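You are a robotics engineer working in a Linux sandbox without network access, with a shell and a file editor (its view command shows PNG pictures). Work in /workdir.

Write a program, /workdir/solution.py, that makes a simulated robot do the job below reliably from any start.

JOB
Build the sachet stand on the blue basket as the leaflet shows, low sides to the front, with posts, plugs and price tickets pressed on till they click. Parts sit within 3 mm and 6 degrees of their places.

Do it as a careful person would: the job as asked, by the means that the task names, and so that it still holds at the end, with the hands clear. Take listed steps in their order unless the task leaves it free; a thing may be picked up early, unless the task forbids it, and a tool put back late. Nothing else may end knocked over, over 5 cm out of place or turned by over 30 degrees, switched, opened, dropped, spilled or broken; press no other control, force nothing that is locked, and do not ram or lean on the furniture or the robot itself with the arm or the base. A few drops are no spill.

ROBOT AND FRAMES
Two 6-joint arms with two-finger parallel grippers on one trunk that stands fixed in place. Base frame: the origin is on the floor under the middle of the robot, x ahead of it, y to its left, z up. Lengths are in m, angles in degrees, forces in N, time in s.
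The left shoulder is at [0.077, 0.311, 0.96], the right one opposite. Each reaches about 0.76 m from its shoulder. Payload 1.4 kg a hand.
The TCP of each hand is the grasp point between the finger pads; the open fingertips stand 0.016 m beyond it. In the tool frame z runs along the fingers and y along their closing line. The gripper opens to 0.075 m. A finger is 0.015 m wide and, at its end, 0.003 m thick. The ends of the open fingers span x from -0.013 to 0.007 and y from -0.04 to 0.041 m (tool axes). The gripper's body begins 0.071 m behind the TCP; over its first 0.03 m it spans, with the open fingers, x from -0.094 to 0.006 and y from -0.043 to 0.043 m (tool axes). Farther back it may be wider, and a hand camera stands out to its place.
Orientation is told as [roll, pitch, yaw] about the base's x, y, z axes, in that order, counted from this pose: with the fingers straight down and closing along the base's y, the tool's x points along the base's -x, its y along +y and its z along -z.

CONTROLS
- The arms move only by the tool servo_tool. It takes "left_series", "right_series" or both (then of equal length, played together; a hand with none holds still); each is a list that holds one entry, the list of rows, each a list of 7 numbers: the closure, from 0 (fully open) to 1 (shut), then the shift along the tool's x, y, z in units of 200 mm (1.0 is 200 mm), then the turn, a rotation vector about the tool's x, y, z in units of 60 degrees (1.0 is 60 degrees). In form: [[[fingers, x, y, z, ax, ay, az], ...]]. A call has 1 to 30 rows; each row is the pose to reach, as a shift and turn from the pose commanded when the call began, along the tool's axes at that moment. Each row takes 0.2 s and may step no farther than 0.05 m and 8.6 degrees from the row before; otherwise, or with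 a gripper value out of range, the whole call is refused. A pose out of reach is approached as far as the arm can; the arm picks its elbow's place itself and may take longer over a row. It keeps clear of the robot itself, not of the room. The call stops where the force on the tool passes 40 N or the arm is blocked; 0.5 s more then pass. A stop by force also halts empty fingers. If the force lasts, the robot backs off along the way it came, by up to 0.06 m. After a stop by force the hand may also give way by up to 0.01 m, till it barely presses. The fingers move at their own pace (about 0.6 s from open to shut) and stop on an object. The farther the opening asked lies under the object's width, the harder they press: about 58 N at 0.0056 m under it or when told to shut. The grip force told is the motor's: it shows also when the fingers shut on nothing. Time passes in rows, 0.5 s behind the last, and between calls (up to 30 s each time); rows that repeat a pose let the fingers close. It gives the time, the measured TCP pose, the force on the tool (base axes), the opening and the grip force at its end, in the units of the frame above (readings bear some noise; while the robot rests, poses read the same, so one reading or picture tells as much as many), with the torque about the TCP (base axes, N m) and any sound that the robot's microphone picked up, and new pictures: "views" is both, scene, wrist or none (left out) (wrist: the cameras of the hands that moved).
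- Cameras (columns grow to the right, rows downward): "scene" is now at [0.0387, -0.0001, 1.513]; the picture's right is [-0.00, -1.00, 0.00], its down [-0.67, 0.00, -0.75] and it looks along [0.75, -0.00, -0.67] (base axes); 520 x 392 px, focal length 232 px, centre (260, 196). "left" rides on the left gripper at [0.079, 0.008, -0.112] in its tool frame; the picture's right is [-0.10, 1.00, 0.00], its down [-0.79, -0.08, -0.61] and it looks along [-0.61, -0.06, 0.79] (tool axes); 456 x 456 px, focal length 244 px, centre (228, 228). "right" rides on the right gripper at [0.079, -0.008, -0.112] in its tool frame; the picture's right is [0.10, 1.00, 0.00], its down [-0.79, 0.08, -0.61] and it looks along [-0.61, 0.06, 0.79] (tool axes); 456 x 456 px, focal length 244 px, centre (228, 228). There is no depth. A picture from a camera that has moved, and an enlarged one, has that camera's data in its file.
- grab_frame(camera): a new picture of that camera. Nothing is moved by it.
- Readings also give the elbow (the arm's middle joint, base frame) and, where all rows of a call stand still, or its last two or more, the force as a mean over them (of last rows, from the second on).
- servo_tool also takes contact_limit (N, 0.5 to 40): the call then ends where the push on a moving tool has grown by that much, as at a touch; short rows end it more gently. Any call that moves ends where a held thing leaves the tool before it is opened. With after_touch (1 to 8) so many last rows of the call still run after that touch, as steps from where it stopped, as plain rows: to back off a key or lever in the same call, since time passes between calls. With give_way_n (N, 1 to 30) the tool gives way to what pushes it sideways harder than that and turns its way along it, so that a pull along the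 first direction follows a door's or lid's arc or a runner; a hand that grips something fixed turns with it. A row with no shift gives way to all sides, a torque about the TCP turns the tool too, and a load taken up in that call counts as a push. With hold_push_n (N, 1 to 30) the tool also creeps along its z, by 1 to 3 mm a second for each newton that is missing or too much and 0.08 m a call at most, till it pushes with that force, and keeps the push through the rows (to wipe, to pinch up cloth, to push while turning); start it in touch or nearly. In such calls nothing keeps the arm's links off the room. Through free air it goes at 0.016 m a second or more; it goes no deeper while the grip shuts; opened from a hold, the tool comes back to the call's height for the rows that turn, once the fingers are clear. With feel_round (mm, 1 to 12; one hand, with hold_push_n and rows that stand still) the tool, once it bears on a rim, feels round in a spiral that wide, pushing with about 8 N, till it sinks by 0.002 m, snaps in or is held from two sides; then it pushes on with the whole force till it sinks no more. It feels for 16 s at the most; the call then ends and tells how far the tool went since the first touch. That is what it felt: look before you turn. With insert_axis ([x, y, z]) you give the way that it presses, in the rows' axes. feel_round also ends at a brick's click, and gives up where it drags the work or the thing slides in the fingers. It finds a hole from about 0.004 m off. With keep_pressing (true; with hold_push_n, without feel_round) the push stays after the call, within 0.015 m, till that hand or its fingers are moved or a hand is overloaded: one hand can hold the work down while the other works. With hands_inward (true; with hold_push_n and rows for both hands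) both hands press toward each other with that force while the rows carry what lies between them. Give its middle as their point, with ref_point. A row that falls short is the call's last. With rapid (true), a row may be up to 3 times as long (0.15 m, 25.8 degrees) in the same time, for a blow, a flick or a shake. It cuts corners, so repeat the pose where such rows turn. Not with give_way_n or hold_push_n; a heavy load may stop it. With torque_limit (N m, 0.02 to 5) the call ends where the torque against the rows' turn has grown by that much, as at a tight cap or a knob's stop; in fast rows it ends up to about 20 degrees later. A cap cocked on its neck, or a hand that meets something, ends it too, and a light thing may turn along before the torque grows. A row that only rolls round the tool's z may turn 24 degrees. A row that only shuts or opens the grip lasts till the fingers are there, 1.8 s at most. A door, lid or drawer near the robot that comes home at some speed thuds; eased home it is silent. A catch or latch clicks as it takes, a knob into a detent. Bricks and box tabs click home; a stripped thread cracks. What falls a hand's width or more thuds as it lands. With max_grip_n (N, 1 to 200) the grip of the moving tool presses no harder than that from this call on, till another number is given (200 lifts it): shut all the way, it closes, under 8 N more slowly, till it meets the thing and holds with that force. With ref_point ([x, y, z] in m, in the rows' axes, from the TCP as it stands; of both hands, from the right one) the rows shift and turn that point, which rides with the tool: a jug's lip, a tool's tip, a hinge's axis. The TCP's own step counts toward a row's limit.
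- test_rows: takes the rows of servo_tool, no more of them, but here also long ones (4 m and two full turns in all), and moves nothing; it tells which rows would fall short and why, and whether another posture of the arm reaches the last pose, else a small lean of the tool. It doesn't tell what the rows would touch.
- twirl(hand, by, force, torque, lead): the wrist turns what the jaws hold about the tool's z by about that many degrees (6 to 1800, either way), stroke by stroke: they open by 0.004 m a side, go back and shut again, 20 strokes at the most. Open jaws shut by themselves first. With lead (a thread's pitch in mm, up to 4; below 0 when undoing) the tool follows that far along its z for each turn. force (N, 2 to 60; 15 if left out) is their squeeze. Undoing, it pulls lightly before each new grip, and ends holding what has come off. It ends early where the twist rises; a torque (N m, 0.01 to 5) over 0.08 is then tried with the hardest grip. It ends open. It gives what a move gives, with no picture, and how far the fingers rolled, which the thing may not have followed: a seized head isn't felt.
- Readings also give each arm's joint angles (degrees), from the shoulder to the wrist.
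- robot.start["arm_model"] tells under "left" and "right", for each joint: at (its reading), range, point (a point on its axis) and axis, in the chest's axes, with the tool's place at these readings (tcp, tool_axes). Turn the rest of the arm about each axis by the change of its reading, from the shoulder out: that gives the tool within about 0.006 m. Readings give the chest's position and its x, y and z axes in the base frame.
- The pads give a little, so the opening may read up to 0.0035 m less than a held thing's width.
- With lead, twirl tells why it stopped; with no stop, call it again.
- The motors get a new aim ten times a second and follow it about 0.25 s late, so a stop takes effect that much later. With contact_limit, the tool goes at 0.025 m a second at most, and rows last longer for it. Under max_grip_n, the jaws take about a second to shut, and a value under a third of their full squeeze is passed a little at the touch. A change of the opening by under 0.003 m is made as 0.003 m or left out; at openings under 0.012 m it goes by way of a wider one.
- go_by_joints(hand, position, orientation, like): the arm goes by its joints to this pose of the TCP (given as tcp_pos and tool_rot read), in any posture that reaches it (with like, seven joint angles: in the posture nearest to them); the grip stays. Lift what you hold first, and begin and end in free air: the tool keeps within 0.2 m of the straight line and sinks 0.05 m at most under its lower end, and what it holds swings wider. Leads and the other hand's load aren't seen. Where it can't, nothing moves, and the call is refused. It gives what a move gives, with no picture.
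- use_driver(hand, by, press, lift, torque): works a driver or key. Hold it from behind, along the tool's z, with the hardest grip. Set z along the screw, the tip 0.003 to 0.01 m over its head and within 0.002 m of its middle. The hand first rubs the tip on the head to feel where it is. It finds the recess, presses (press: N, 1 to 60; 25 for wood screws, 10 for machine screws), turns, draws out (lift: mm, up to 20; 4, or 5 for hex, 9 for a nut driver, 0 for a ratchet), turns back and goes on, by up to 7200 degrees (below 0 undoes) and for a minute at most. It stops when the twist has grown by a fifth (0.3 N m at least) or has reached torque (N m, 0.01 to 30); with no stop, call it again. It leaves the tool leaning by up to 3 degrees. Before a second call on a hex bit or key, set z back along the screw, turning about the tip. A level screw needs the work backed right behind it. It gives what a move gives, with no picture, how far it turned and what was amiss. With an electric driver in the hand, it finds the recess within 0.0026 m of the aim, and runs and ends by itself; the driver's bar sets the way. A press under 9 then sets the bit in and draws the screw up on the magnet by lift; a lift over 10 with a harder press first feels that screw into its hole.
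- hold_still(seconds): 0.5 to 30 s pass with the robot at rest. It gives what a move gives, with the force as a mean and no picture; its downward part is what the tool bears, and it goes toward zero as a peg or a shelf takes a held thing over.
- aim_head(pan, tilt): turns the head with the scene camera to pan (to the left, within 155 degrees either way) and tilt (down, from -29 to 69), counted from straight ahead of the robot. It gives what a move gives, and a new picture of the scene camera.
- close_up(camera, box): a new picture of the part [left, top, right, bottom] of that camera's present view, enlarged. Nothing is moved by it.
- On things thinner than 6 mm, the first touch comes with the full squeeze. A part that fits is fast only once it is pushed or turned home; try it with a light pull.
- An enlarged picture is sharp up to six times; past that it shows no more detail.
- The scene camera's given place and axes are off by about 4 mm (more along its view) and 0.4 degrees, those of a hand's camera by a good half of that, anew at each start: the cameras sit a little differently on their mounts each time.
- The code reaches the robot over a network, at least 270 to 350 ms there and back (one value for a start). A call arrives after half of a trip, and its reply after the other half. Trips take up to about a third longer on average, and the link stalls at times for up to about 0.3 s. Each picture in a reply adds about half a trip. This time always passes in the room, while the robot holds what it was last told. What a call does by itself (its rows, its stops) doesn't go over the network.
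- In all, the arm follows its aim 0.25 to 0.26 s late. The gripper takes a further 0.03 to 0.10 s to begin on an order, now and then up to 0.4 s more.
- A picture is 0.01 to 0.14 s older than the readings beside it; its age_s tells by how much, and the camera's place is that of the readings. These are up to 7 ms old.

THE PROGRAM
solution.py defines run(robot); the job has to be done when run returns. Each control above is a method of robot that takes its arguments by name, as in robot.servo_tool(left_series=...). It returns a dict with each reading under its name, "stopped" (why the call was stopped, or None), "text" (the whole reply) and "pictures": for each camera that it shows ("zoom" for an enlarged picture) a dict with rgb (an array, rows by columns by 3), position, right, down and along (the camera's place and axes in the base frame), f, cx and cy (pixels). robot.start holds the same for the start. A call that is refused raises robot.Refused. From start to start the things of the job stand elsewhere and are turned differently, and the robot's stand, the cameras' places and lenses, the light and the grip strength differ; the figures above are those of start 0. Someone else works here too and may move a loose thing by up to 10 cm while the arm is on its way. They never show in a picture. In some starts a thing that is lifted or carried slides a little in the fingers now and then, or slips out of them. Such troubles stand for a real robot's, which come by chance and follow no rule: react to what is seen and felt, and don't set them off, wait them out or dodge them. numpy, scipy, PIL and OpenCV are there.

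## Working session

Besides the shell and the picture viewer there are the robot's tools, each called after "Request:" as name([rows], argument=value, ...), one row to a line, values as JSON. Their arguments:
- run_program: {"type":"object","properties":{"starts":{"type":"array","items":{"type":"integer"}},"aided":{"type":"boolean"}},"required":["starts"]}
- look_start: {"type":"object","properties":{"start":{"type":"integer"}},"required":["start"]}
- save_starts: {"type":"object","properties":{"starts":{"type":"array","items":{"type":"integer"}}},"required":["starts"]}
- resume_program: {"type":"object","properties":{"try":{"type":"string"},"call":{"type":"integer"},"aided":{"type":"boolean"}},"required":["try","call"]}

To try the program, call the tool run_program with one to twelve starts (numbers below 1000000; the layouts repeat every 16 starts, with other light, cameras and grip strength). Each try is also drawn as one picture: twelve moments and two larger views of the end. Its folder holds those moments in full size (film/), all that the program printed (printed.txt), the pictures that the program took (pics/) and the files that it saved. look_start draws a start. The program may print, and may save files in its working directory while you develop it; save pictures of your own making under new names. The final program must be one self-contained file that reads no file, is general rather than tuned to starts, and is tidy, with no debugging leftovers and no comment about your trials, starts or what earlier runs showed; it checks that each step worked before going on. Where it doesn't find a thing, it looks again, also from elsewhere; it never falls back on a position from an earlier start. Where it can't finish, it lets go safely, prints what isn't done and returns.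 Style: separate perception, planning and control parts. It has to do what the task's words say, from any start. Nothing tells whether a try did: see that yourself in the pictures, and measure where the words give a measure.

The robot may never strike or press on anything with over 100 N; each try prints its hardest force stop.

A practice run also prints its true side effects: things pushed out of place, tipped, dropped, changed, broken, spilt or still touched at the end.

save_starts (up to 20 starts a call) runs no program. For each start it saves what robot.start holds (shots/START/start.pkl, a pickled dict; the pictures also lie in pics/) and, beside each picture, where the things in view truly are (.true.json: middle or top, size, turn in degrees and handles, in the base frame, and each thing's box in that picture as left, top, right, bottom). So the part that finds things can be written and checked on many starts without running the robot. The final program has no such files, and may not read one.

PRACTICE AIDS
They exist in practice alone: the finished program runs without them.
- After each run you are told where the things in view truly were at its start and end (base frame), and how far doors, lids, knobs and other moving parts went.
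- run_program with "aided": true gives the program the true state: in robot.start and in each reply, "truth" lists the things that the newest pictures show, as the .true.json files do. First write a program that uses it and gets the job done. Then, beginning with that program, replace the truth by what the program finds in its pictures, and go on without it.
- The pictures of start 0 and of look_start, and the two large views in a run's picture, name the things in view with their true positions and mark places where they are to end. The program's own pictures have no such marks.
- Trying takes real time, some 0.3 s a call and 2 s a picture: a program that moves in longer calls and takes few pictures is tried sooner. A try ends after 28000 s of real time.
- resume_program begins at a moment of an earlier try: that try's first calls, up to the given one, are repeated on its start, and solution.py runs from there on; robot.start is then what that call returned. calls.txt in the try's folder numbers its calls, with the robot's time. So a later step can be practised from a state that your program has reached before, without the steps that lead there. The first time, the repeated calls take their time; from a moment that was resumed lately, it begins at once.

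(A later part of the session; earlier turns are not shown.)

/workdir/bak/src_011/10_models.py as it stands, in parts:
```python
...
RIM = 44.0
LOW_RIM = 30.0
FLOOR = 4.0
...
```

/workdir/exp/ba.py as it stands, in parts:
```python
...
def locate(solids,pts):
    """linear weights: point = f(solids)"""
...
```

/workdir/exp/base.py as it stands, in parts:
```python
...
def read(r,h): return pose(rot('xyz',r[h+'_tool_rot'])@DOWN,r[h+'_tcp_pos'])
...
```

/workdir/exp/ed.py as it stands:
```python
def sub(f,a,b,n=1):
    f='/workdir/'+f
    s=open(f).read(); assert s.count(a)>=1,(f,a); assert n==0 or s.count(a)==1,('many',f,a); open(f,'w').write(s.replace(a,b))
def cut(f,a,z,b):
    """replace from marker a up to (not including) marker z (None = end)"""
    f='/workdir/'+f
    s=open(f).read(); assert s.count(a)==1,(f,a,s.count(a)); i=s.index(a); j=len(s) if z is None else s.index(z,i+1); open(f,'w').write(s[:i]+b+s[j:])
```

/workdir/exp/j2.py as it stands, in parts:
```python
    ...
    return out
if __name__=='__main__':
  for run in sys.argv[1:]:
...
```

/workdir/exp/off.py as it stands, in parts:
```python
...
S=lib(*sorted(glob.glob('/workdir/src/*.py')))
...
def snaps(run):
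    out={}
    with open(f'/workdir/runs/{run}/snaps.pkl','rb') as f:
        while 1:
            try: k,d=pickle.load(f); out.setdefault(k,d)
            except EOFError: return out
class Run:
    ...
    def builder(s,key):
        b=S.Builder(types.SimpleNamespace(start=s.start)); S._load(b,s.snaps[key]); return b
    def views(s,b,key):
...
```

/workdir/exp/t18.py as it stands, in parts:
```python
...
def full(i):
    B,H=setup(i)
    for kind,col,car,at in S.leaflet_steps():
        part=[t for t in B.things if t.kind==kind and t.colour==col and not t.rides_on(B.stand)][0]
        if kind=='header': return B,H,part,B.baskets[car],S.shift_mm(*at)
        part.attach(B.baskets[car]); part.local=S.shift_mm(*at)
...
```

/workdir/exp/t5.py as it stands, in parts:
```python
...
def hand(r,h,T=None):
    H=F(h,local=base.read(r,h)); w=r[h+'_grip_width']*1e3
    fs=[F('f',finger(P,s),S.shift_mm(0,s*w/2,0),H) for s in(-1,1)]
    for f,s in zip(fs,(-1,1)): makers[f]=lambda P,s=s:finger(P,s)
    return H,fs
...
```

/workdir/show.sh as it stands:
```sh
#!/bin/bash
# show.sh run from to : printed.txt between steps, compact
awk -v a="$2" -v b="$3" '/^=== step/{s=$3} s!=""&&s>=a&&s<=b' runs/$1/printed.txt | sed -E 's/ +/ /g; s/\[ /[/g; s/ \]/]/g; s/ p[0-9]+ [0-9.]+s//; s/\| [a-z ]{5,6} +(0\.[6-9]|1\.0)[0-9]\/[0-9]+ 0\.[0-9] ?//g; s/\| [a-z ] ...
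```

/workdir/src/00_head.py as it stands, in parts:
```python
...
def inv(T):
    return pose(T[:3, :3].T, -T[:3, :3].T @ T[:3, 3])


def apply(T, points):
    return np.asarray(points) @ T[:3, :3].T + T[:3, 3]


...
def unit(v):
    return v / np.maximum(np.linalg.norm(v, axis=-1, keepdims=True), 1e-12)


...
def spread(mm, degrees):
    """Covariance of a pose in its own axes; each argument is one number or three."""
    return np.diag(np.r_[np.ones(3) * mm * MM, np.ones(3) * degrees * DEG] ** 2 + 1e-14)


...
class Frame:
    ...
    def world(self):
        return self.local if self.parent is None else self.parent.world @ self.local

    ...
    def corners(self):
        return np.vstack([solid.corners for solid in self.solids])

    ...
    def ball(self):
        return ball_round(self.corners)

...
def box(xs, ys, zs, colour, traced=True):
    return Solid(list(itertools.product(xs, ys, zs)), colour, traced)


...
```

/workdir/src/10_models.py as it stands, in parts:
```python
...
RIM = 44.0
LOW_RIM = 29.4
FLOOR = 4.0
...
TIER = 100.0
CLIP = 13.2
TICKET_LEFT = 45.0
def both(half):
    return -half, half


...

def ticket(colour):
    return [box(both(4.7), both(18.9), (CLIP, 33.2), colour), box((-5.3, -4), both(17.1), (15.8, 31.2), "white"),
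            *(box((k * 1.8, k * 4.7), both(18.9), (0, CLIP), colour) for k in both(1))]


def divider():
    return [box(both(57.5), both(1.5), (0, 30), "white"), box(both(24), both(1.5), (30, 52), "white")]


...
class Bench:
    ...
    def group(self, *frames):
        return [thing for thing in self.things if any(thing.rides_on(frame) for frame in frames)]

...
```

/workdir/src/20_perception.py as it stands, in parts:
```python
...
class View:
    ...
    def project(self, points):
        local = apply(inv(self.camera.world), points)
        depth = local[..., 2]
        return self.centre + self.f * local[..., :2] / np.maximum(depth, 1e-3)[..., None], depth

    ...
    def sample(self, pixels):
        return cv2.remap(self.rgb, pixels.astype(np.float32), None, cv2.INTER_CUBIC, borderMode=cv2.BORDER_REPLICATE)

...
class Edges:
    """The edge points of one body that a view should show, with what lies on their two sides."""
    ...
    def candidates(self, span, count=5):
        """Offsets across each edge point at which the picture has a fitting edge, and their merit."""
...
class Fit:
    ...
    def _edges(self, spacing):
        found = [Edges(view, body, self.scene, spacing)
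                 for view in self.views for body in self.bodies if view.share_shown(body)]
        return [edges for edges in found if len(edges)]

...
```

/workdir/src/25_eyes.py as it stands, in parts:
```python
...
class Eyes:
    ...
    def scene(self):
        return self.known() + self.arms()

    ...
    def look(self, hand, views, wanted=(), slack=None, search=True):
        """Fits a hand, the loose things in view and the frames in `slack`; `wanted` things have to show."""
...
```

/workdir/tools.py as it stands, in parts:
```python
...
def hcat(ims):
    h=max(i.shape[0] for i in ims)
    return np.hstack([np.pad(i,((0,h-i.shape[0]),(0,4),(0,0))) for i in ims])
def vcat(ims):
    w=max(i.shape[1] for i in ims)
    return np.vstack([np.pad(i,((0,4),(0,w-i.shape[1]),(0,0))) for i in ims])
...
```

View /tmp/m.png

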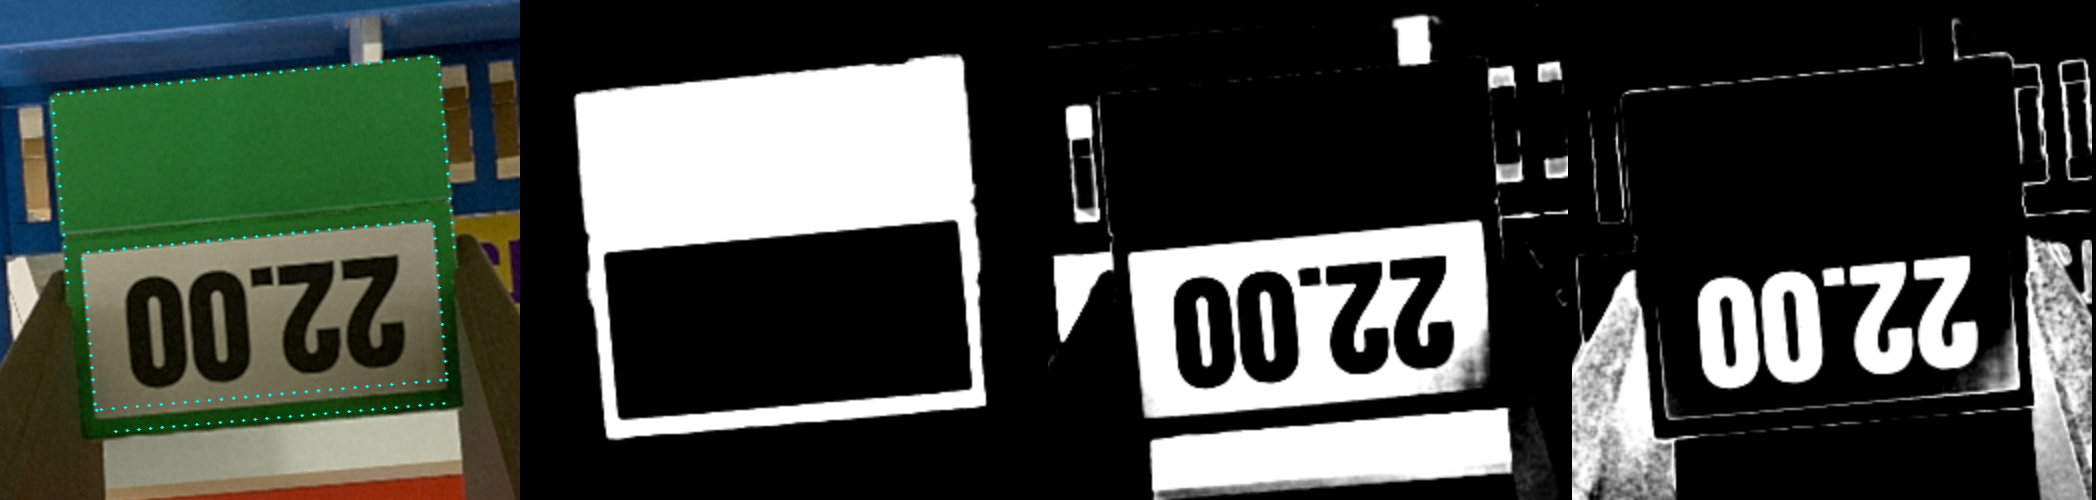

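```bash
cd /workdir && cat > exp/t31.py <<'E'
from off import *
def edge(v,T,x,a,b,n,span=1.0):
    # mean profile across the line a->b (y,z mm) in the plane x; n = direction
    t=np.linspace(0,1,25)[:,None,None]; s=np.arange(-span,span,0.02)
    P=np.array(a)*(1-t)+np.array(b)*t+s[None,:,None]*np.array(n)
    X=S.apply(T,np.concatenate([np.full(P.shape[:2]+(1,),x),P],2)*1e-3)
    pr=v.sample(v.project(X)[0]).mean(0)
    pr=cv2.GaussianBlur(pr[None],(0,0),5)[0]
    g=np.linalg.norm(np.gradient(pr,axis=0),axis=1); return s[g.argmax()]+np.dot(a,n)
ims=[]
for run in sys.argv[1:]:
    R=Run(run.replace('runs/',''))
    seen=set()
    for key,d in R.snaps.items():
        if not key.startswith('fit'): continue
        held=[k for k,t in enumerate(d['things']) if t[2] is not None and t[2]>=len(d['things'])]
        if not held or held[0] not in (17,18,19) or held[0] in seen: continue
        b=R.builder(key); hand,views=R.views(b,key)
        if len(views)<3: continue
        seen.add(held[0]); part=b.bench.things[held[0]]; v=views[1]; T=part.world
        eye=S.apply(S.inv(T),v.camera.world[:3,3])*1e3
        l=[edge(v,T,-5.3,(k*17.1,18),(k*17.1,29),(1,0),1.2) for k in (-1,1)]; z=[edge(v,T,-5.3,(-14,h),(14,h),(0,1),1.2) for h in (15.8,31.4)]
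        w=[edge(v,T,-4.7,(k*18.9,2),(k*18.9,11),(1,0)) for k in (-1,1)]; h=[edge(v,T,-4.7,(-14,h),(14,h),(0,1),1.2) for h in (0,33.6)]
        print(run[-7:],key,part.colour[:3],'eye',eye.round(),'label w %.2f h %.2f ratio %.3f z %.2f %.2f | clip w %.2f z %.2f %.2f'%(l[1]-l[0],z[1]-z[0],(z[1]-z[0])/(l[1]-l[0]),*z,w[1]-w[0],*h),'grip %.1f'%(hand.width*1e3))
        if len(ims)<12:
            c=v.project(S.apply(T,(0,0,0.017)))[0].astype(int); im=np.clip(v.rgb[:,:,::-1]*1.5,0,255).astype(np.uint8)[c[1]-110:c[1]+110,c[0]-125:c[0]+125]; ims.append(cv2.resize(im[::-1,::-1],None,fx=1.6,fy=1.6,interpolation=cv2.INTER_CUBIC))
cv2.imwrite('/tmp/m.png',vcat([hcat(ims[k:k+4]) for k in range(0,len(ims),4)]))
E
./py exp/t31.py runs/014_start{0,10,4,5,1,12,14,2}
```

```text
_start0 fit019 blu eye [-137.   10.   77.] label w 33.88 h 16.00 ratio 0.472 z 15.74 31.74 | clip w 37.74 z 0.12 33.88 grip 37.0
_start0 fit073 red eye [-140.   10.   71.] label w 33.98 h 16.12 ratio 0.474 z 15.86 31.98 | clip w 38.14 z -0.02 34.06 grip 37.0
_start0 fit133 gre eye [-147.   10.   37.] label w 34.24 h 16.16 ratio 0.472 z 15.92 32.08 | clip w 38.34 z -0.18 34.10 grip 37.0
start10 fit019 blu eye [-123.   -8.   95.] label w 34.08 h 16.02 ratio 0.470 z 15.84 31.86 | clip w 37.82 z 0.02 33.82 grip 36.9
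start10 fit075 red eye [-126.   -7.   89.] label w 34.00 h 15.98 ratio 0.470 z 15.76 31.74 | clip w 37.78 z -0.02 33.64 grip 37.2
start10 fit130 gre eye [-137.   -8.   61.] label w 34.04 h 16.10 ratio 0.473 z 15.86 31.96 | clip w 38.18 z -0.08 34.00 grip 36.9
_start4 fit020 blu eye [-124.   -9.  105.] label w 34.02 h 15.94 ratio 0.469 z 15.88 31.82 | clip w 38.06 z -0.04 33.78 grip 37.0
_start4 fit077 red eye [-145.   -9.   46.] label w 33.72 h 15.84 ratio 0.470 z 15.68 31.52 | clip w 37.74 z 0.04 34.36 grip 37.0
_start4 fit179 gre eye [-144.  -10.   58.] label w 34.10 h 16.04 ratio 0.470 z 15.88 31.92 | clip w 38.16 z -0.08 34.02 grip 37.0
_start5 fit019 blu eye [-121.   -8.  109.] label w 34.14 h 16.32 ratio 0.478 z 15.88 32.20 | clip w 37.72 z -0.02 34.14 grip 37.0
_start5 fit076 red eye [-130.   -9.   90.] label w 33.94 h 16.14 ratio 0.476 z 15.68 31.82 | clip w 37.62 z 0.00 33.64 grip 37.0
_start5 fit157 gre eye [-142.   -9.   62.] label w 34.34 h 16.36 ratio 0.476 z 15.94 32.30 | clip w 37.88 z -0.08 34.26 grip 37.0
_start1 fit019 blu eye [-127.   -6.  106.] label w 33.84 h 15.80 ratio 0.467 z 15.74 31.54 | clip w 37.56 z 0.10 33.48 grip 37.0
_start1 fit077 red eye [-136.   -7.   87.] label w 34.02 h 15.86 ratio 0.466 z 15.66 31.52 | clip w 37.80 z -0.02 33.36 grip 37.2
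_start1 fit135 gre eye [-142.   -6.   69.] label w 34.12 h 16.02 ratio 0.470 z 15.86 31.88 | clip w 38.06 z -0.04 34.02 grip 37.0
start12 fit019 blu eye [-130.    7.   90.] label w 34.24 h 16.18 ratio 0.473 z 15.96 32.14 | clip w 38.10 z 0.00 34.04 grip 37.1
start12 fit085 red eye [-132.    8.   80.] label w 33.86 h 16.06 ratio 0.474 z 15.74 31.80 | clip w 37.92 z -0.06 33.58 grip 37.1
start12 fit140 gre eye [-142.    8.   47.] label w 34.00 h 16.00 ratio 0.471 z 15.66 31.66 | clip w 38.78 z -0.06 33.64 grip 37.1
start14 fit019 blu eye [-125.   -6.   94.] label w 33.88 h 15.98 ratio 0.472 z 15.80 31.78 | clip w 37.58 z 0.02 33.70 grip 37.0
_start2 fit022 blu eye [-137.   -7.   82.] label w 34.14 h 16.28 ratio 0.477 z 15.92 32.20 | clip w 38.02 z -0.02 34.28 grip 37.0
```

View /tmp/m.png

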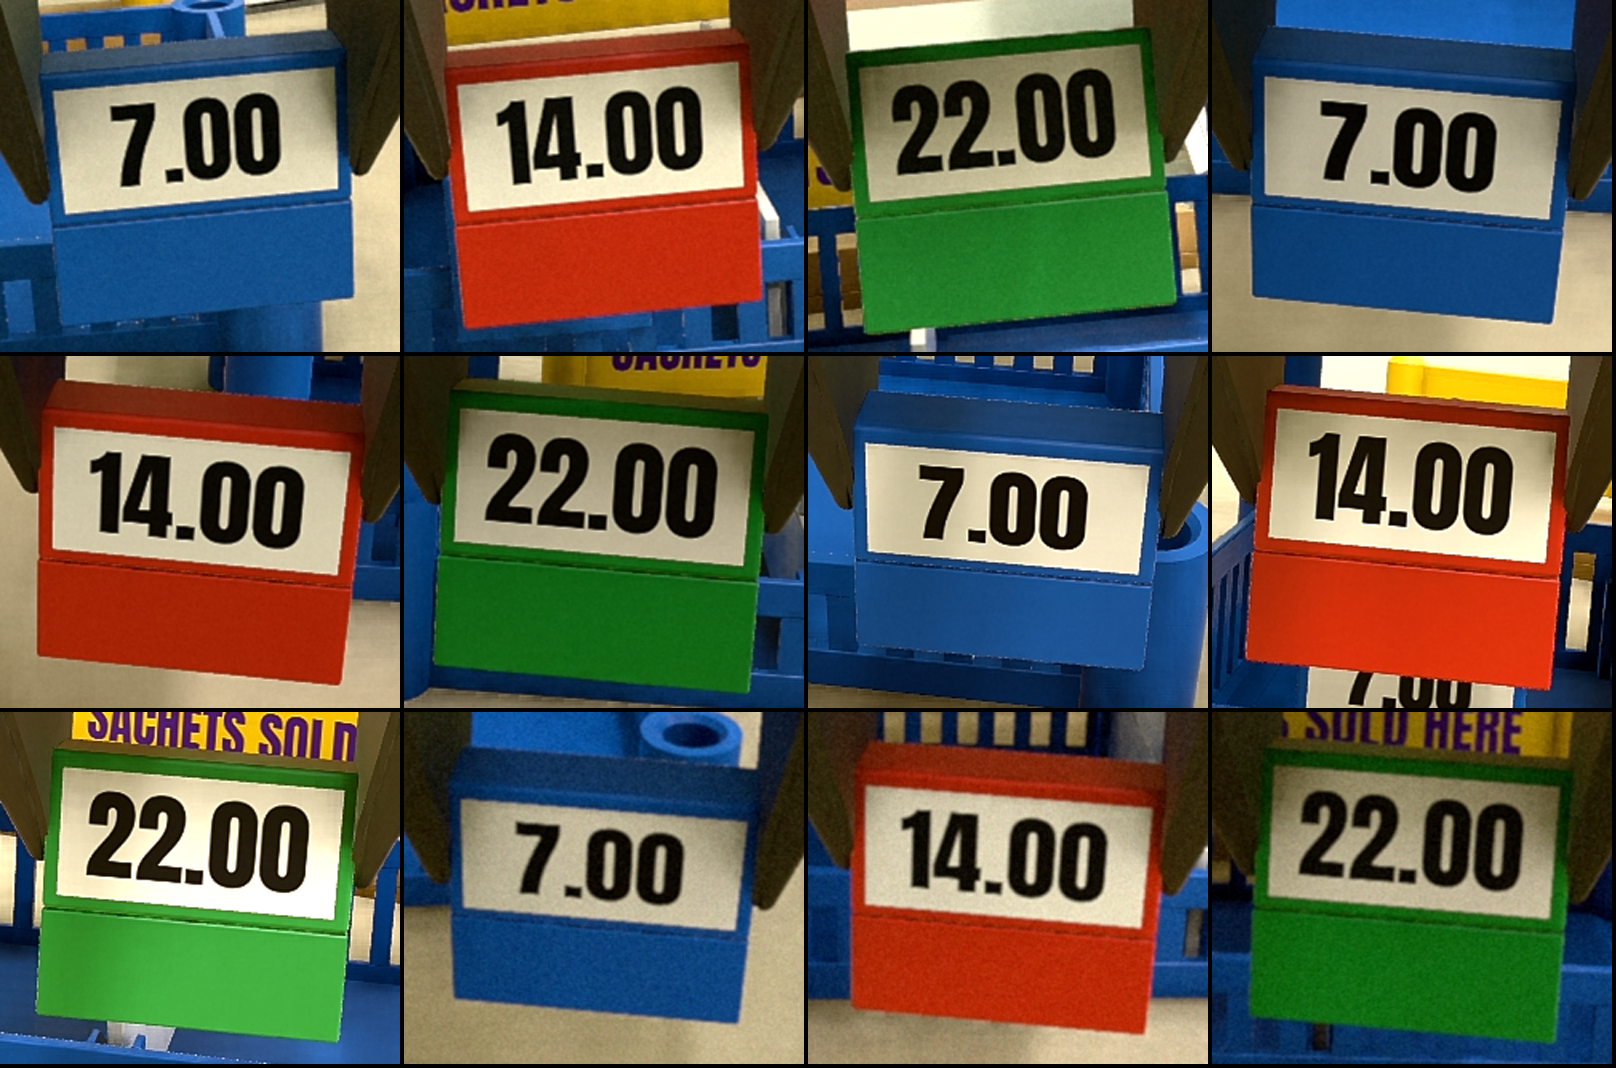

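```bash
cd /workdir; ./py - <<'E'
import json,glob
seen={}
for f in glob.glob('/workdir/shots/*/pics/*.true.json')+glob.glob('/workdir/shots/*/*.true.json'):
    d=json.load(open(f)); d=d if isinstance(d,list) else d.get('things',d)
    for t in d:
        seen.setdefault(t['name'],set()).add(str(t.get('size')))
print(seen); print(t)
E
cat exp/ba.py | head -50; cat exp/t20.py | head -60
```

```text
{'blue basket': {'[0.212, 0.142, 0.044]'}, 'basket divider': {'[0.003, 0.115, 0.052]'}, 'red basket': {'[0.212, 0.142, 0.044]'}, 'green basket': {'[0.212, 0.142, 0.044]'}, 'header sign': {'[0.206, 0.016, 0.066]'}, 'blue price ticket': {'[0.038, 0.01, 0.034]'}, 'blue post': {'[0.018, 0.018, 0.081]'}, 'red price ticket': {'[0.038, 0.01, 0.034]'}, 'red post': {'[0.018, 0.018, 0.081]'}, 'green price ticket': {'[0.038, 0.01, 0.034]'}}
{'name': 'red post', 'centre': [0.502, 0.218, 0.788], 'size': [0.018, 0.018, 0.081], 'yaw': -118.0, 'tilt': 0, 'foot_top_z': [0.748, 0.829]}
from tools import *
S=lib(*sorted(glob.glob('src/[012]0*.py'))); F=S.Frame; box,lathe=S.box,S.lathe
def locate(solids,pts):
    """linear weights: point = f(solids)"""
    best=np.full(len(pts),1e9); info=np.zeros((len(pts),6))
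    for k,s in enumerate(solids):
        if not s.traced: continue
        if isinstance(s,S.Round):
            (c0,r0),(c1,r1)=s.rings; t=np.clip((pts[:,2]-c0[2])/(c1[2]-c0[2]),0,1); u=S.unit(pts[:,:2]-c0[:2])
            q=c0+t[:,None]*(c1-c0)+np.c_[u,0*t]*(r0+t*(r1-r0))[:,None]; d=np.linalg.norm(q-pts,axis=1); m=d<best-1e-9
            best[m]=d[m]; info[m]=np.c_[0*t+k,0*t,0*t,t,u][m]
        else:
            for i,j in s.edges:
                a,b=s.corners[i],s.corners[j]; t=np.clip((pts-a)@(b-a)/((b-a)@(b-a)),0,1); d=np.linalg.norm(a+t[:,None]*(b-a)-pts,axis=1); m=d<best-1e-9
                best[m]=d[m]; info[m]=np.c_[0*t+k,0*t+i,0*t+j,t,0*t,0*t][m]
    return info
def rebuild(solids,info):
    out=np.zeros((len(info),3))
    for k in np.unique(info[:,0]).astype(int):
        m=info[:,0]==k; s=solids[k]; t=info[m,3:4]
        if isinstance(s,S.Round):
            (c0,r0),(c1,r1)=s.rings; out[m]=c0+t*(c1-c0)+np.c_[info[m,4:6],0*t]*(r0+t*(r1-r0))
        else: out[m]=s.corners[info[m,1].astype(int)]*(1-t)+t*s.corners[info[m,2].astype(int)]
    return out
def adjust(P,makers,jobs,loose,spans=(8,5,3,2.5),psig=1.5):
    """makers: body->fn(P); jobs: (view,bodies,scene)"""
    names=list(P); P0=dict(P); fit=S.Fit([],[],[],loose)
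    for span in spans:
        cache={}
        for b,mk in makers.items():
            b.solids=mk(P); used=set()
            class D(dict):
                def __getitem__(s,k): used.add(k); return P[k]
            mk(D()); cache[b]={n:mk({**P,n:P[n]+0.01}) for n in used}
        Js=[];O=[];M=[];FL=[];G=[]
        for v,bodies,scene in jobs:
            for b in bodies:
                e=S.Edges(v,b,scene)
                if not len(e): continue
                o,m=e.candidates(span); Jp=np.zeros((len(e),len(names)))
                if b in cache:
                    info=locate(b.solids,e.points); u0=v.project(S.apply(b.world,rebuild(b.solids,info)))[0]
                    for n,sol in cache[b].items(): Jp[:,names.index(n)]=((v.project(S.apply(b.world,rebuild(sol,info)))[0]-u0)*e.across).sum(1)/0.01
                Js.append(np.c_[np.einsum('ni,nij->nj',e.across,e.motion(fit.frames)),Jp]);O.append(o);M.append(m);G.append(e)
        J=np.vstack(Js);O=np.vstack(O);M=np.vstack(M)
        from scipy.linalg import block_diag
        K=block_diag(np.linalg.inv(fit.prior),np.eye(len(names))/psig**2); off=np.r_[fit._offset(),[P[n]-P0[n] for n in names]]; ch=0*off
        for w in np.geomspace(span/2,.3,10):
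            sg=np.hypot(w,.5); miss=(O-(J@ch)[:,None])/sg; be=M*np.exp(-.5*miss**2); t=be.sum(1); we=t/(t+.15)/(2*sg)**2; wa=(be*O).sum(1)/(t+1e-12)
            I=J.T@(we[:,None]*J)+K; ch=np.linalg.solve(I,J.T@(we*wa)-K@off)
import ba
from off import *
ba.S=S; box,both,lathe=S.box,S.both,S.lathe
import re
P=dict(th=4.8,w=19,top=34,foot=0,l0=15.2,l1=31.2,lw=17,lx=.2,seat=0,low=30,rim=44,wt=1.5,r=11,floor=4,rail=26,base=11.7,rw=20,rl=85,railw=1.5)
def tick(col,seated):
    def mk(P):
        z=P['seat'] if seated else 0; t=P['th']
        return [box(both(t),both(P['w']),(14+z,P['top']+z),col),box((-t,-1.8),both(P['w']),(P['foot']+z,14+z),col),box((1.8,t),both(P['w']),(P['foot']+z,14+z),col),box((-t-P['lx'],-t+1),both(P['lw']),(P['l0']+z,P['l1']+z),'white')]
    return mk
def bask(col):
    def mk(P):
        w=P['wt']; so=[box(both(60+w),both(95+w),(0,P['floor']),col)]
        for xs,ys,top in(((60-w,60+w),both(85),P['rim']),((-60-w,-60+w),both(85),P['low']),(both(50),(95-w,95+w),P['rim']),(both(50),(-95-w,-95+w),P['rim'])):
            so+=[box(xs,ys,(P['floor'],8),col),box(xs,ys,(8,top-6),col,False),box(xs,ys,(top-6,top),col)]
        for x,y in S.CORNERS.values(): so+=lathe([(P['r'],0),(P['r'],P['rim'])],col,x,y)
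        return so
    return mk
def rack(P): return [box(both(P['rw']),both(P['rl']),(0,P['base']),'wood'),box(both(P['railw']),both(82),(P['base'],P['rail']),'wood')]
jobs=[];loose={};makers={}
for run in sys.argv[1:]:
    r=Run(run); txt=open(f'runs/{run}/printed.txt').read()
    for blk in txt.split('=== step')[1:]:
        if blk.split()[2]!='ticket' or 'again' in blk or 'hold' not in blk or 'heard: snap' not in blk: continue
        ks=[k for k in re.findall(r'fit\d+',blk) if k in r.snaps]
        for k in (ks[3],ks[-1]):
            b=r.builder(k); h,vs=r.views(b,k)
            if len(vs)<3: continue
            loose[h]=S.spread(2,.4); loose[b.eyes.camera]=S.spread(2,.2); loose[h.grip]=S.spread(1.5,1.5)
            bodies=[t for t in b.bench.things if t.kind in('ticket','basket','ticket rack')]
            for t in bodies:
                if t.parent is None: loose[t]=S.spread([2,2,0],[0,0,1])
                elif t.kind=='basket': loose[t]=S.spread([1,1,.3],[.05,.05,.3])
                elif t.parent is not h.grip: loose[t]=S.spread([.15,2,.01],[.05,.3,.1])
                makers[t]=tick(t.colour,t.rides_on(b.bench.stand)) if t.kind=='ticket' else bask(t.colour) if t.kind=='basket' else rack
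            jobs+=[(v,[t for t in bodies if v.share_shown(t)],b.eyes.scene()) for v in vs]
print(len(jobs))
fit=ba.adjust(P,makers,jobs,loose,spans=(6,4,3,2.5)); print({k:round(float(v),2) for k,v in P.items()})
cv2.imwrite('pics/m.png',hcat([overlay(S,fit,jobs[k][0],1.4) for k in(4,1,5)]))
```

```bash
cd /workdir && cat > /tmp/e.py <<'E'
from ed import *
f='src/10_models.py'
sub(f,'LOW_RIM = 29.4','LOW_RIM = 30.0'); sub(f,'CLIP = 13.2','CLIP = 14.0')
cut(f,'def ticket(colour)','def divider()','''def ticket(colour):
    return [box(both(4.8), both(19), (CLIP, 34), colour), box((-5.1, -4), both(17), (16, 32), "white"),
            *(box((k * 1.8, k * 4.8), both(19), (0.15, CLIP), colour) for k in both(1))]


''')
E
./py /tmp/e.py; cat > exp/res.py <<'E'
"""edge residuals per model edge: res.py every runs..."""
import ba
from off import *
from collections import defaultdict
from multiprocessing import Pool
ba.S=S
def work(run):
    R=Run(run.replace('runs/','')); acc=defaultdict(list); n=0
    txt=open(f'/workdir/runs/{R.run}/printed.txt').read(); keys=list(R.snaps)
    for key,nxt in zip(keys,keys[1:]):
        if not key.startswith('fit') or ('again' in txt and txt.index(key)>txt.index('again') and R.run[-1] in '024'): continue
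        c=R.snaps[key]['call']
        if not all(c-k in R.files for k in (1,2)): continue
        n+=1
        if n%int(sys.argv[1]): continue
        b=R.builder(key); hand,views=R.views(b,key)
        try:
            b.eyes.look(hand,views,slack={hand.grip:b.CARRIED_GRIP})
            fit=b.eyes.look(hand,views,slack={hand.grip:b.FRESH_GRIP,b.eyes.camera:S.spread(2,.2)},search=False)
        except S.Trouble: continue
        for e in fit._edges(6):
            if e.view.f<500: continue
            X=S.apply(e.body.world,e.points); sc=e.view.f/e.view.project(X)[1]/1e3
            o,m=e.candidates(7); k=(m*np.exp(-.5*(o/5)**2)).argmax(1); o,m=o[np.arange(len(o)),k],m[np.arange(len(o)),k]
            info=ba.locate(e.body.solids,e.points)
            for i in range(len(e)):
                s=e.body.solids[int(info[i,0])]; p=e.points[i]
                if isinstance(s,S.Round):
                    t=info[i,3]; (c0,r0),(c1,r1)=s.rings
                    eye=S.apply(S.inv(e.body.world),e.view.camera.world[:3,3]); d=S.unit((eye-p)[:2])@info[i,4:6]
                    if 1e-6<t<1-1e-6: name='side r%.1f-%.1f z%.0f'%(r0*1e3,r1*1e3,c0[2]*1e3); c=c0+t*(c1-c0)
                    else: c,r=s.rings[int(round(t))]; name='ring r%.1f z%.1f %s'%(r*1e3,c[2]*1e3,'near' if d>.6 else 'far' if d<-.6 else 'flank')
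                else:
                    a,bb=s.corners[int(info[i,1])]*1e3,s.corners[int(info[i,2])]*1e3; c=s.ball[0].copy(); ax=np.abs(a-bb).argmax(); c[ax]=p[ax]
                    c=p+np.clip(c-p,-1e-3,1e-3)
                    name=' '.join('%s%.1f'%('xyz'[k],abs(a[k]) if k==1 else a[k]) for k in range(3) if k!=ax)
                sg=np.sign((e.pixels[i]-e.view.project(S.apply(e.body.world,c))[0])@e.across[i])
                acc[(e.body.kind,name,'H' if e.view.camera is hand.camera else 'S','=' if e.sides[0,i]==e.sides[1,i] else 'c')].append((sg*o[i]/sc[i],m[i]))
    return acc
if __name__=='__main__':
    acc=defaultdict(list)
    for a in Pool(2).map(work,sys.argv[2:]):
        for k,v in a.items(): acc[k]+=v
    rows=defaultdict(str)
    for k in sorted(acc):
        v=np.array(acc[k]); g=v[v[:,1]>.08,0]
        if len(v)>120 and len(g)>3: q=np.percentile(g,[25,50,75]); rows[k[:2]]+=' | %s%s n%d %.0f%% %+.2f~%.1f'%(*k[2:],len(v),100*len(g)/len(v),q[1],q[2]-q[0])
    for k,v in rows.items(): print(*k,v)
E
time ./py exp/res.py 2 runs/014_start{1,5,10,12,0,4}
```

```text
basket ring r11.0 z0.0 flank  | Hc n198 79% -0.04~0.2 | Sc n921 98% -0.09~0.3
basket ring r11.0 z0.0 near  | Hc n281 92% +0.01~0.2 | Sc n1375 96% -0.08~0.3
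basket ring r11.0 z44.0 far  | Hc n333 97% +0.07~0.1 | Sc n763 98% +0.07~0.2
basket ring r11.0 z44.0 flank  | H= n522 81% -0.07~0.3 | Hc n371 91% +0.05~0.2 | S= n490 89% -0.16~0.4 | Sc n959 98% +0.02~0.2
basket ring r11.0 z44.0 near  | H= n797 82% -0.09~0.2 | S= n1740 94% -0.20~0.3
basket side r11.0-11.0 z0  | Hc n1289 83% -0.06~0.2 | S= n431 87% -0.91~4.0 | Sc n4408 98% -0.13~0.3
basket x-58.5 z30.0  | Sc n178 52% +3.45~4.4
basket x-61.5 z0.0  | Hc n687 91% -0.19~0.1 | Sc n4657 98% -0.16~0.2
basket x-61.5 z30.0  | H= n700 99% -0.10~0.3 | S= n5102 98% +0.26~0.3
basket x58.5 z4.0  | H= n683 98% -0.12~0.2 | S= n3180 99% -0.08~0.3
basket x58.5 z44.0  | H= n585 92% -0.14~0.2 | S= n2859 95% -0.03~0.2
basket x61.5 z44.0  | Hc n827 96% -0.05~0.2 | Sc n3003 98% -0.05~0.1
basket y93.5 z4.0  | H= n705 76% -0.13~1.4 | S= n381 94% +0.68~4.1
basket y93.5 z44.0  | H= n1157 95% -0.11~0.3 | S= n1882 98% -0.23~0.3
basket y96.5 z0.0  | Hc n505 60% -0.09~0.3 | Sc n1457 87% -0.07~0.9
basket y96.5 z4.0  | Sc n587 73% +0.01~0.1
basket y96.5 z44.0  | H= n1056 91% +0.01~0.2 | Hc n647 98% -0.12~0.2 | S= n1278 94% +0.09~0.3 | Sc n1635 92% -0.02~0.2
divider x-24.0 y1.5  | Hc n125 98% -0.46~0.8 | Sc n809 98% -0.23~0.3
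divider x-24.0 z30.0  | S= n169 99% -0.63~0.9
divider x-57.5 y1.5  | Sc n317 98% +0.00~0.3
divider x-57.5 z30.0  | S= n153 99% +0.14~0.5
divider x57.5 y1.5  | Hc n144 60% -0.09~2.0 | Sc n701 92% -0.34~2.3
divider y1.5 z0.0  | Hc n430 37% -0.20~0.3 | Sc n2638 68% -0.48~4.2
divider y1.5 z30.0  | H= n234 84% -0.02~0.2 | Hc n236 91% +0.00~0.3 | S= n1548 60% -0.09~0.2 | Sc n1618 99% -0.00~0.3
divider y1.5 z52.0  | H= n132 95% -0.19~0.2 | Hc n131 85% -0.11~0.1 | S= n985 93% -0.12~0.2 | Sc n1130 95% -0.07~0.3
divider rack x-45.0 z0.0  | Sc n210 99% -0.23~0.4
divider rack x-45.0 z8.0  | S= n201 94% +0.16~0.3
divider rack x45.0 z8.0  | Sc n230 94% -0.14~0.4
divider rack y2.0 z20.0  | Sc n185 88% +3.41~1.2
divider rack y32.0 z20.0  | S= n175 100% -0.22~0.1
divider rack y32.0 z8.0  | S= n189 96% -0.15~2.0
divider rack y38.0 z20.0  | S= n176 93% -0.77~0.5
divider rack y42.0 z20.0  | S= n134 100% -1.54~2.0 | Sc n284 95% -0.03~1.8
divider rack y48.0 z20.0  | S= n314 98% +0.09~0.3
divider rack y48.0 z8.0  | S= n322 100% +0.39~1.4
divider rack y60.0 z0.0  | Sc n374 100% -0.04~0.3
divider rack y60.0 z8.0  | S= n214 99% -0.01~0.1
divider rack y8.0 z20.0  | S= n216 100% -0.06~0.2
divider rack y8.0 z8.0  | S= n219 97% +0.10~1.5
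header ring r8.0 z13.0 flank  | Sc n161 97% +0.05~0.3
header ring r8.0 z13.0 near  | Hc n132 98% +0.02~0.2
header ring r8.0 z63.0 far  | Sc n246 97% -0.25~0.3
header ring r8.0 z63.0 flank  | Hc n121 73% -0.17~0.3 | Sc n243 83% -0.21~0.2
header ring r8.0 z63.0 near  | H= n247 75% -0.10~0.2 | S= n255 79% +0.14~0.4
header side r8.0-8.0 z13  | Hc n581 93% -0.01~0.1 | Sc n659 95% -0.05~0.2
header x-1.8 z21.0  | Hc n341 94% -0.28~0.3 | Sc n1105 100% -0.12~0.2
header x-1.8 z62.0  | H= n161 58% +0.18~0.4 | S= n1203 85% -0.08~0.2
header x1.8 z62.0  | Hc n277 89% +0.18~0.6 | Sc n1260 95% +0.22~0.2
header rack x-16.0 z0.0  | Hc n155 98% -0.12~0.2 | Sc n542 98% -0.01~0.3
header rack x-16.0 z21.0  | H= n283 98% -0.35~0.2 | S= n518 99% +0.42~0.3
header rack x16.0 z21.0  | Hc n176 94% -0.07~0.2
header rack y112.0 z0.0  | Hc n134 89% +0.01~0.3 | Sc n135 99% +1.06~3.9
header rack y112.0 z21.0  | Sc n158 98% -0.02~0.3
post ring r2.7 z81.0 far  | Sc n167 99% -0.06~0.2
post ring r4.0 z0.0 near  | Hc n143 97% +0.21~0.1
post ring r4.7 z69.0 flank  | H= n211 89% -0.11~0.2 | S= n213 87% -0.12~1.1
post ring r4.7 z69.0 near  | H= n261 95% -0.10~0.2 | S= n232 100% -0.01~2.9
post ring r4.7 z77.0 flank  | Sc n217 100% -0.06~0.2
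post ring r6.0 z2.0 flank  | Hc n369 81% -0.22~0.1
post ring r6.0 z2.0 near  | H= n430 54% +0.10~0.6
post ring r9.0 z13.0 flank  | H= n345 91% -0.07~0.9 | Hc n527 94% -0.03~0.1 | S= n479 82% -0.75~2.8 | Sc n317 99% -0.16~0.2
post ring r9.0 z13.0 near  | H= n363 94% +0.11~0.8 | Hc n361 97% -0.00~0.1 | S= n283 92% +1.47~0.5 | Sc n311 100% -0.07~0.1
post ring r9.0 z69.0 far  | Sc n151 99% +0.05~0.2
post ring r9.0 z69.0 flank  | H= n275 71% +0.02~0.2 | Hc n179 72% -0.05~0.3 | Sc n306 99% -0.02~0.2
post ring r9.0 z69.0 near  | H= n498 71% -0.08~0.3 | S= n396 65% -0.22~4.0
post side r4.7-2.7 z77  | Sc n164 99% -0.06~0.1
post side r4.7-4.7 z69  | H= n143 82% -0.16~0.3 | Hc n135 99% -0.03~0.1 | S= n191 68% -0.45~1.9
post side r6.0-6.0 z2  | Hc n415 78% -0.03~0.1
post side r9.0-9.0 z13  | H= n829 94% -0.20~0.5 | Hc n3823 89% -0.04~0.1 | S= n995 86% -0.97~0.9 | Sc n4111 98% -0.18~0.3
post rack x-42.0 z0.0  | Sc n665 100% -0.02~0.2
post rack x-42.0 z21.0  | S= n763 100% +0.04~0.1
post rack x42.0 y82.0  | Sc n143 97% +0.06~0.2
post rack x42.0 z21.0  | Hc n192 100% -0.02~0.1 | Sc n428 100% +0.03~0.2
post rack y82.0 z0.0  | Sc n486 99% +0.02~0.3
post rack y82.0 z21.0  | Hc n215 85% +0.01~0.1 | S= n475 99% +0.11~0.2 | Sc n219 100% +0.06~0.2
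ticket x-4.8 y19.0  | H= n440 84% -0.08~0.2 | Hc n182 79% +0.01~0.1 | S= n501 50% +1.60~4.6 | Sc n585 83% -0.06~0.2
ticket x-4.8 z0.1  | H= n349 95% -0.00~0.1 | Hc n124 99% +0.00~0.0 | Sc n413 99% -0.09~0.2
ticket x-4.8 z34.0  | H= n880 85% -0.07~0.2 | S= n557 46% +0.06~0.4
ticket x-5.1 y17.0  | Hc n715 94% +0.06~0.1 | Sc n1354 98% +0.12~0.2
ticket x-5.1 z16.0  | Hc n928 96% -0.01~0.1 | Sc n1485 100% +0.07~0.2
ticket x4.8 y19.0  | H= n160 94% -0.19~0.1 | S= n448 55% -0.35~0.8 | Sc n251 89% -0.26~0.6
ticket x4.8 z34.0  | Hc n502 65% -0.04~0.1 | Sc n519 100% -0.23~0.2
ticket y19.0 z34.0  | Sc n194 99% +0.00~0.2
ticket rack x-1.3 y82.0  | S= n139 88% +0.05~0.3
ticket rack x-1.3 z11.2  | S= n615 100% +0.07~1.2
ticket rack x-1.3 z23.3  | S= n626 100% -0.04~0.3
ticket rack x-20.0 z0.0  | Sc n715 100% -0.09~0.2
ticket rack x-20.0 z11.2  | S= n834 100% -0.05~0.1
ticket rack x20.0 z11.2  | Sc n728 99% -0.03~0.5
ticket rack y85.0 z11.2  | Sc n483 100% +0.23~1.5
real	5m23.364s
user	9m56.430s
sys	0m2.369s
```

```bash
cd /workdir && cat > exp/t30.py <<'E'
from off import *
R=Run('014_start14'); key='fit036'
b=R.builder(key); hand,views=R.views(b,key); part=b.bench.group(hand)[0]
fit=b.eyes.look(hand,views,slack={hand.grip:b.FRESH_GRIP},search=False)
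v=views[1]
e=S.Edges(v,part,b.eyes.scene()); o,m=e.candidates(5)
for i in range(0,len(e),4): print(e.pixels[i].round(),(e.points[i]*1e3).round(),e.sides[:,i],o[i,:2],m[i,:2], v.sample((e.pixels[i]+np.array([-4,-2,2,4])[:,None]*e.across[i])[None])[0].astype(int).tolist())
E
./py exp/t30.py
```

```text
[252. 145.] [-2.  3.  0.] [0 0] [-3.15 -8.25] [0. 0.] [[5, 33, 64], [1, 31, 64], [0, 33, 66], [1, 35, 68]]
[229. 139.] [-4. -1.  0.] [0 0] [-4.86 -8.25] [0.01 0.  ] [[8, 28, 51], [7, 32, 59], [6, 34, 64], [6, 34, 65]]
[265. 161.] [-1.  6.  2.] [4 0] [ 0.46 -8.25] [0.39 0.  ] [[119, 92, 50], [119, 92, 53], [19, 29, 55], [6, 31, 64]]
[249. 149.] [-5.  2.  2.] [0 0] [-8.25 -8.25] [0. 0.] [[0, 32, 65], [1, 33, 66], [0, 33, 68], [0, 36, 69]]
[222. 146.] [-5. -2.  2.] [0 0] [-3.35 -8.25] [0.02 0.  ] [[7, 33, 61], [8, 35, 66], [8, 37, 69], [8, 39, 70]]
[256. 149.] [-2.  4.  0.] [0 0] [ 2.36 -8.25] [0.6 0. ] [[0, 32, 66], [1, 32, 65], [4, 34, 69], [13, 39, 70]]
[265. 159.] [-2.  6.  2.] [4 0] [ 0.64 -8.25] [0.65 0.  ] [[124, 96, 52], [122, 94, 52], [16, 25, 49], [5, 31, 64]]
[239. 147.] [-6.  1.  2.] [0 0] [-8.25 -8.25] [0. 0.] [[1, 32, 65], [0, 31, 63], [1, 34, 69], [0, 34, 67]]
[213. 147.] [-5. -4.  2.] [0 0] [-8.25 -8.25] [0. 0.] [[25, 43, 70], [19, 43, 73], [11, 41, 75], [13, 42, 74]]
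[264. 171.] [-1.  6.  4.] [0 4] [-0.01 -8.25] [0.35 0.  ] [[6, 30, 64], [19, 31, 60], [105, 80, 52], [107, 79, 38]]
[262. 204.] [-1.  6. 10.] [0 3] [-8.25 -8.25] [0. 0.] [[6, 26, 57], [16, 25, 52], [113, 87, 25], [115, 85, 0]]
[199. 179.] [ 0. -6.  6.] [3 0] [-8.25 -8.25] [0. 0.] [[92, 67, 0], [89, 65, 16], [44, 55, 75], [24, 46, 76]]
[276. 222.] [-1.  9. 13.] [3 0] [-8.25 -8.25] [0. 0.] [[120, 91, 1], [120, 94, 29], [30, 36, 67], [19, 38, 74]]
[270. 214.] [-5.  7. 13.] [3 0] [-0.22 -8.25] [0.18 0.  ] [[115, 86, 0], [117, 88, 17], [11, 36, 75], [7, 39, 77]]
[191. 206.] [-5. -7. 13.] [3 0] [-0.29 -8.25] [0.61 0.  ] [[99, 75, 1], [96, 74, 17], [10, 45, 81], [8, 47, 82]]
[181. 212.] [-1. -9. 13.] [3 0] [-8.25 -8.25] [0. 0.] [[111, 84, 2], [103, 81, 20], [44, 61, 86], [29, 53, 84]]
[275. 241.] [-1.  9. 16.] [0 3] [ 0.48 -8.25] [0.15 0.  ] [[17, 36, 72], [31, 38, 68], [120, 92, 26], [125, 96, 11]]
[272. 271.] [-1.  9. 22.] [0 3] [-8.25 -8.25] [0. 0.] [[19, 38, 74], [29, 37, 67], [43, 21, 51], [36, 6, 51]]
[270. 301.] [-1.  9. 28.] [0 3] [-8.25 -8.25] [0. 0.] [[18, 38, 72], [31, 39, 70], [106, 82, 45], [114, 87, 43]]
[268. 331.] [-1.  9. 33.] [0 3] [-8.25 -8.25] [0. 0.] [[20, 38, 73], [32, 39, 67], [123, 96, 29], [125, 95, 3]]
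[265. 361.] [-1.  9. 39.] [0 7] [ 0.14 -8.25] [0.62 0.  ] [[21, 39, 71], [34, 42, 65], [198, 189, 169], [193, 183, 163]]
[263. 391.] [-1.  9. 45.] [0 5] [-1.03 -8.25] [0.34 0.  ] [[17, 35, 65], [32, 42, 65], [20, 14, 10], [20, 13, 4]]
[178. 241.] [-0. -9. 18.] [3 0] [-8.25 -8.25] [0. 0.] [[119, 91, 1], [115, 91, 33], [42, 60, 85], [27, 51, 84]]
[176. 271.] [-0. -9. 24.] [3 0] [-1.23 -8.25] [0.03 0.  ] [[123, 95, 3], [117, 93, 30], [38, 58, 85], [25, 52, 84]]
[174. 301.] [-0. -9. 29.] [3 0] [-8.25 -8.25] [0. 0.] [[121, 94, 2], [115, 91, 26], [41, 59, 86], [26, 52, 84]]
[172. 331.] [-0. -9. 35.] [3 0] [-8.25 -8.25] [0. 0.] [[167, 131, 28], [159, 130, 52], [38, 57, 83], [27, 53, 85]]
[170. 361.] [-0. -9. 40.] [7 0] [-0.5  -8.25] [0.33 0.  ] [[174, 164, 147], [181, 174, 158], [39, 56, 80], [25, 51, 81]]
```

```bash
cd /workdir && ./show.sh 014_start4 12 12 | head -42; ./show.sh 014_start5 13 13 | head -24
```

```text
=== step 12 red post call 612 time 1379.5 cpu 185
 hold left red post tilt 40 hd 0 [-3 0 58] q [-11 34 110 1 1 -1]
 fit135 c619 0.84/319 | left [0.2 1.2 -1][-0.1 0.2 -0.6] 
 settle 5 [1.7 2.1 2] [0 -0.5 -0.4]
 fit136 c626 0.82/370 | left [0.7 -0.3 0.5][0 0.1 -0.1] 
 settle 9 [1.6 3.3 1.4] [-0.5 0.1 -0.3]
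 width 0.0168
 fit137 c637 0.83/390 | left [0.3 -1 0.1][0.1 0 0.1] | post r 0.88/128 2.3 | grip [-0.7 -0.2 -0.2][0.3 -0.2 -0.3] 0.80/49
 fit138 c643 0.89/704 | left [-0.1 0.7 -0.2][0.1 0 0.1] | post r 0.96/222 2.9 | grip [-0.1 -0.1 0.1][-0.3 0.5 0.2] 0.92/174
 fit139 c646 0.81/630 | left [-1.4 1.3 0.6][-0.2 -0.4 0] | green 0.91/23 1.0 | grip [-0.4 0.1 0.6][-0.1 -1.1 0.1] 0.72/43
 seen c646 [8.1 5.3 32.7] [-1.4 -0.5 1.3] F 
 fit140 c650 0.77/1888 | left [0.6 -0.4 -0.6][-0.2 0 -0.1] | grip [1.1 0 -1.1][0.1 -0.1 0] 0.70/155
 seen c650 [5.5 0.7 28] [-1.2 0.3 0.3] F 
 settle 9 [2.5 0.7 4.8] [-0.4 -0.9 -0.2]
 settle c659 [3.4 0.5 21.4] [-0.9 0.3 0.4] F [6.7 -3.7 1.0]
 shift c660 [6.2 0.5 18.2] [-1.5 0.7 0.5] F [5.2 -2.3 1.0]
 shift c661 [8.5 0.1 18.2] [-2 0.9 0.6] F [4.6 -2.1 1.1]
 shift c662 [10.2 -0.6 18.2] [-2.3 1.1 0.6] F [4.9 -2.9 1.2]
 fit141 c667 0.74/1912 | left [-0.1 0.6 0.1][0 0 -0.1] | grip [0 0.1 0][-0.1 0.1 0] 0.69/121
 seen c667 [7.8 3.5 13.8] [-0.3 -0.4 0.3] F 
 settle 9 [1.9 1.7 2.1] [-0.2 -0.5 -0.2]
 settle c676 [1.4 1.5 18.6] [-0.4 0.2 0.3] F [5.1 -3.2 1.0]
 shift c677 [3 1.1 16.1] [-0.9 0.4 0.4] F [5.4 -2.6 0.6]
 shift c678 [4.6 1.5 13.5] [-1.3 0.6 0.5] F [4.5 -1.3 0.6]
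 shift c679 [7.1 0.6 13.3] [-1.7 0.8 0.6] F [4.5 -1.8 1.6]
 fit142 c684 0.73/1915 | left [-0.1 0.1 0.1][0 0 0] | green 0.56/18 0.1 | grip [0.1 0 -0.1][0 -0.3 0] 0.71/122
 seen c684 [7.3 3.7 13.4] [-0.3 -0.4 0.4] F 
 settle 9 [1.3 2.1 -4.1] [-0.4 0.6 -0.2]
 settle c693 [1.9 2.6 12.4] [0.4 -0.5 0.4] F [5.8 -3.6 0.7]
 shift c694 [4.2 2.4 10.9] [0 -0.2 0.5] F [4.8 -2.9 1.9]
 shift c695 [8.1 1 14.3] [-1 0.4 0.5] F [3.9 -2.6 0.5]
 shift c696 [10.2 0.3 14.4] [-1.4 0.6 0.6] F [2.8 -2.9 0.6]
 fit143 c701 0.76/1893 | left [0.4 0 -0.1][0 0.1 0] | grip [0.1 0 -0.1][0.1 0 0] 0.80/136
 seen c701 [7.3 2.8 22.8] [-0.9 0 0.4] F 
 settle 9 [2.5 2.2 0.5] [-0.4 -0.1 0]
 settle c710 [2.2 3.7 17] [-0.3 -0.2 0.3] F [6.5 -4.2 2.1]
 shift c711 [4.3 4.4 14.6] [-0.8 0.1 0.5] F [5.9 -3.1 2.1]
 shift c712 [5.4 4.4 13.4] [-1 0.1 0.5] F [5.3 -3.5 0.5]
 shift c713 [7.3 3.4 14.3] [-1.4 0.3 0.5] F [3.4 -1.8 0.2]
 fit144 c718 0.77/1850 | left [-0.4 -0.1 0.1][0 -0.1 0] | grip [0 -0.1 -0.1][-0.2 0 0.2] 0.71/139
 seen c718 [9.8 1.6 30.1] [-1.8 0 0.2] F 
 settle 9 [3.5 1.1 2.3] [-0.4 -0.2 -0.2]
=== step 13 green basket call 664 time 1460.8 cpu 164
 hold right green basket tilt 48 hd 0 [-4 -95 38] q [-16 65 61 6 -19 -21]
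 fit127 c670 0.18/205 | right [7.3 3.3 2.6][-0.5 1 0.4] | green 0.19/196 0.5 | header 0.00/9 0.0
the green basket is not where it was; looking again
 fit128 c675 0.74/642 
 fit129 c676 0.18/278 | green 0.18/278 23.4
 fit130 c676 0.15/249 | header 0.15/249 0.3
 fit131 c677 0.99/151 | post r 0.99/151 1.0
 fit132 c677 0.98/215 | ticket 0.98/215 1.4
 fit133 c678 0.94/352 | divide 0.94/352 1.8
 fit134 c678 0.98/115 
 fit135 c678 0.74/642 | blue b 0.74/642 3.0
 fit136 c678 0.74/642 | blue b 0.74/642 3.1
 fit137 c678 0.74/640 | blue b 0.74/640 8.4
 fit138 c678 0.74/642 | blue b 0.74/642 12.6
 fit139 c678 0.74/642 
 fit140 c678 0.94/216 | green 0.94/216 3.5
 fit141 c678 0.09/249 | header 0.09/249 13.4
 fit142 c678 0.14/283 | header 0.14/283 21.9
 fit143 c678 0.12/274 | header 0.12/274 13.0
 fit144 c678 0.08/267 | header 0.08/267 3.3
 fit145 c678 0.77/47 
 fit146 c678 0.90/3253 | scene camera [0 0.3 0.5][0 0 0] 
 survey: missing []
```

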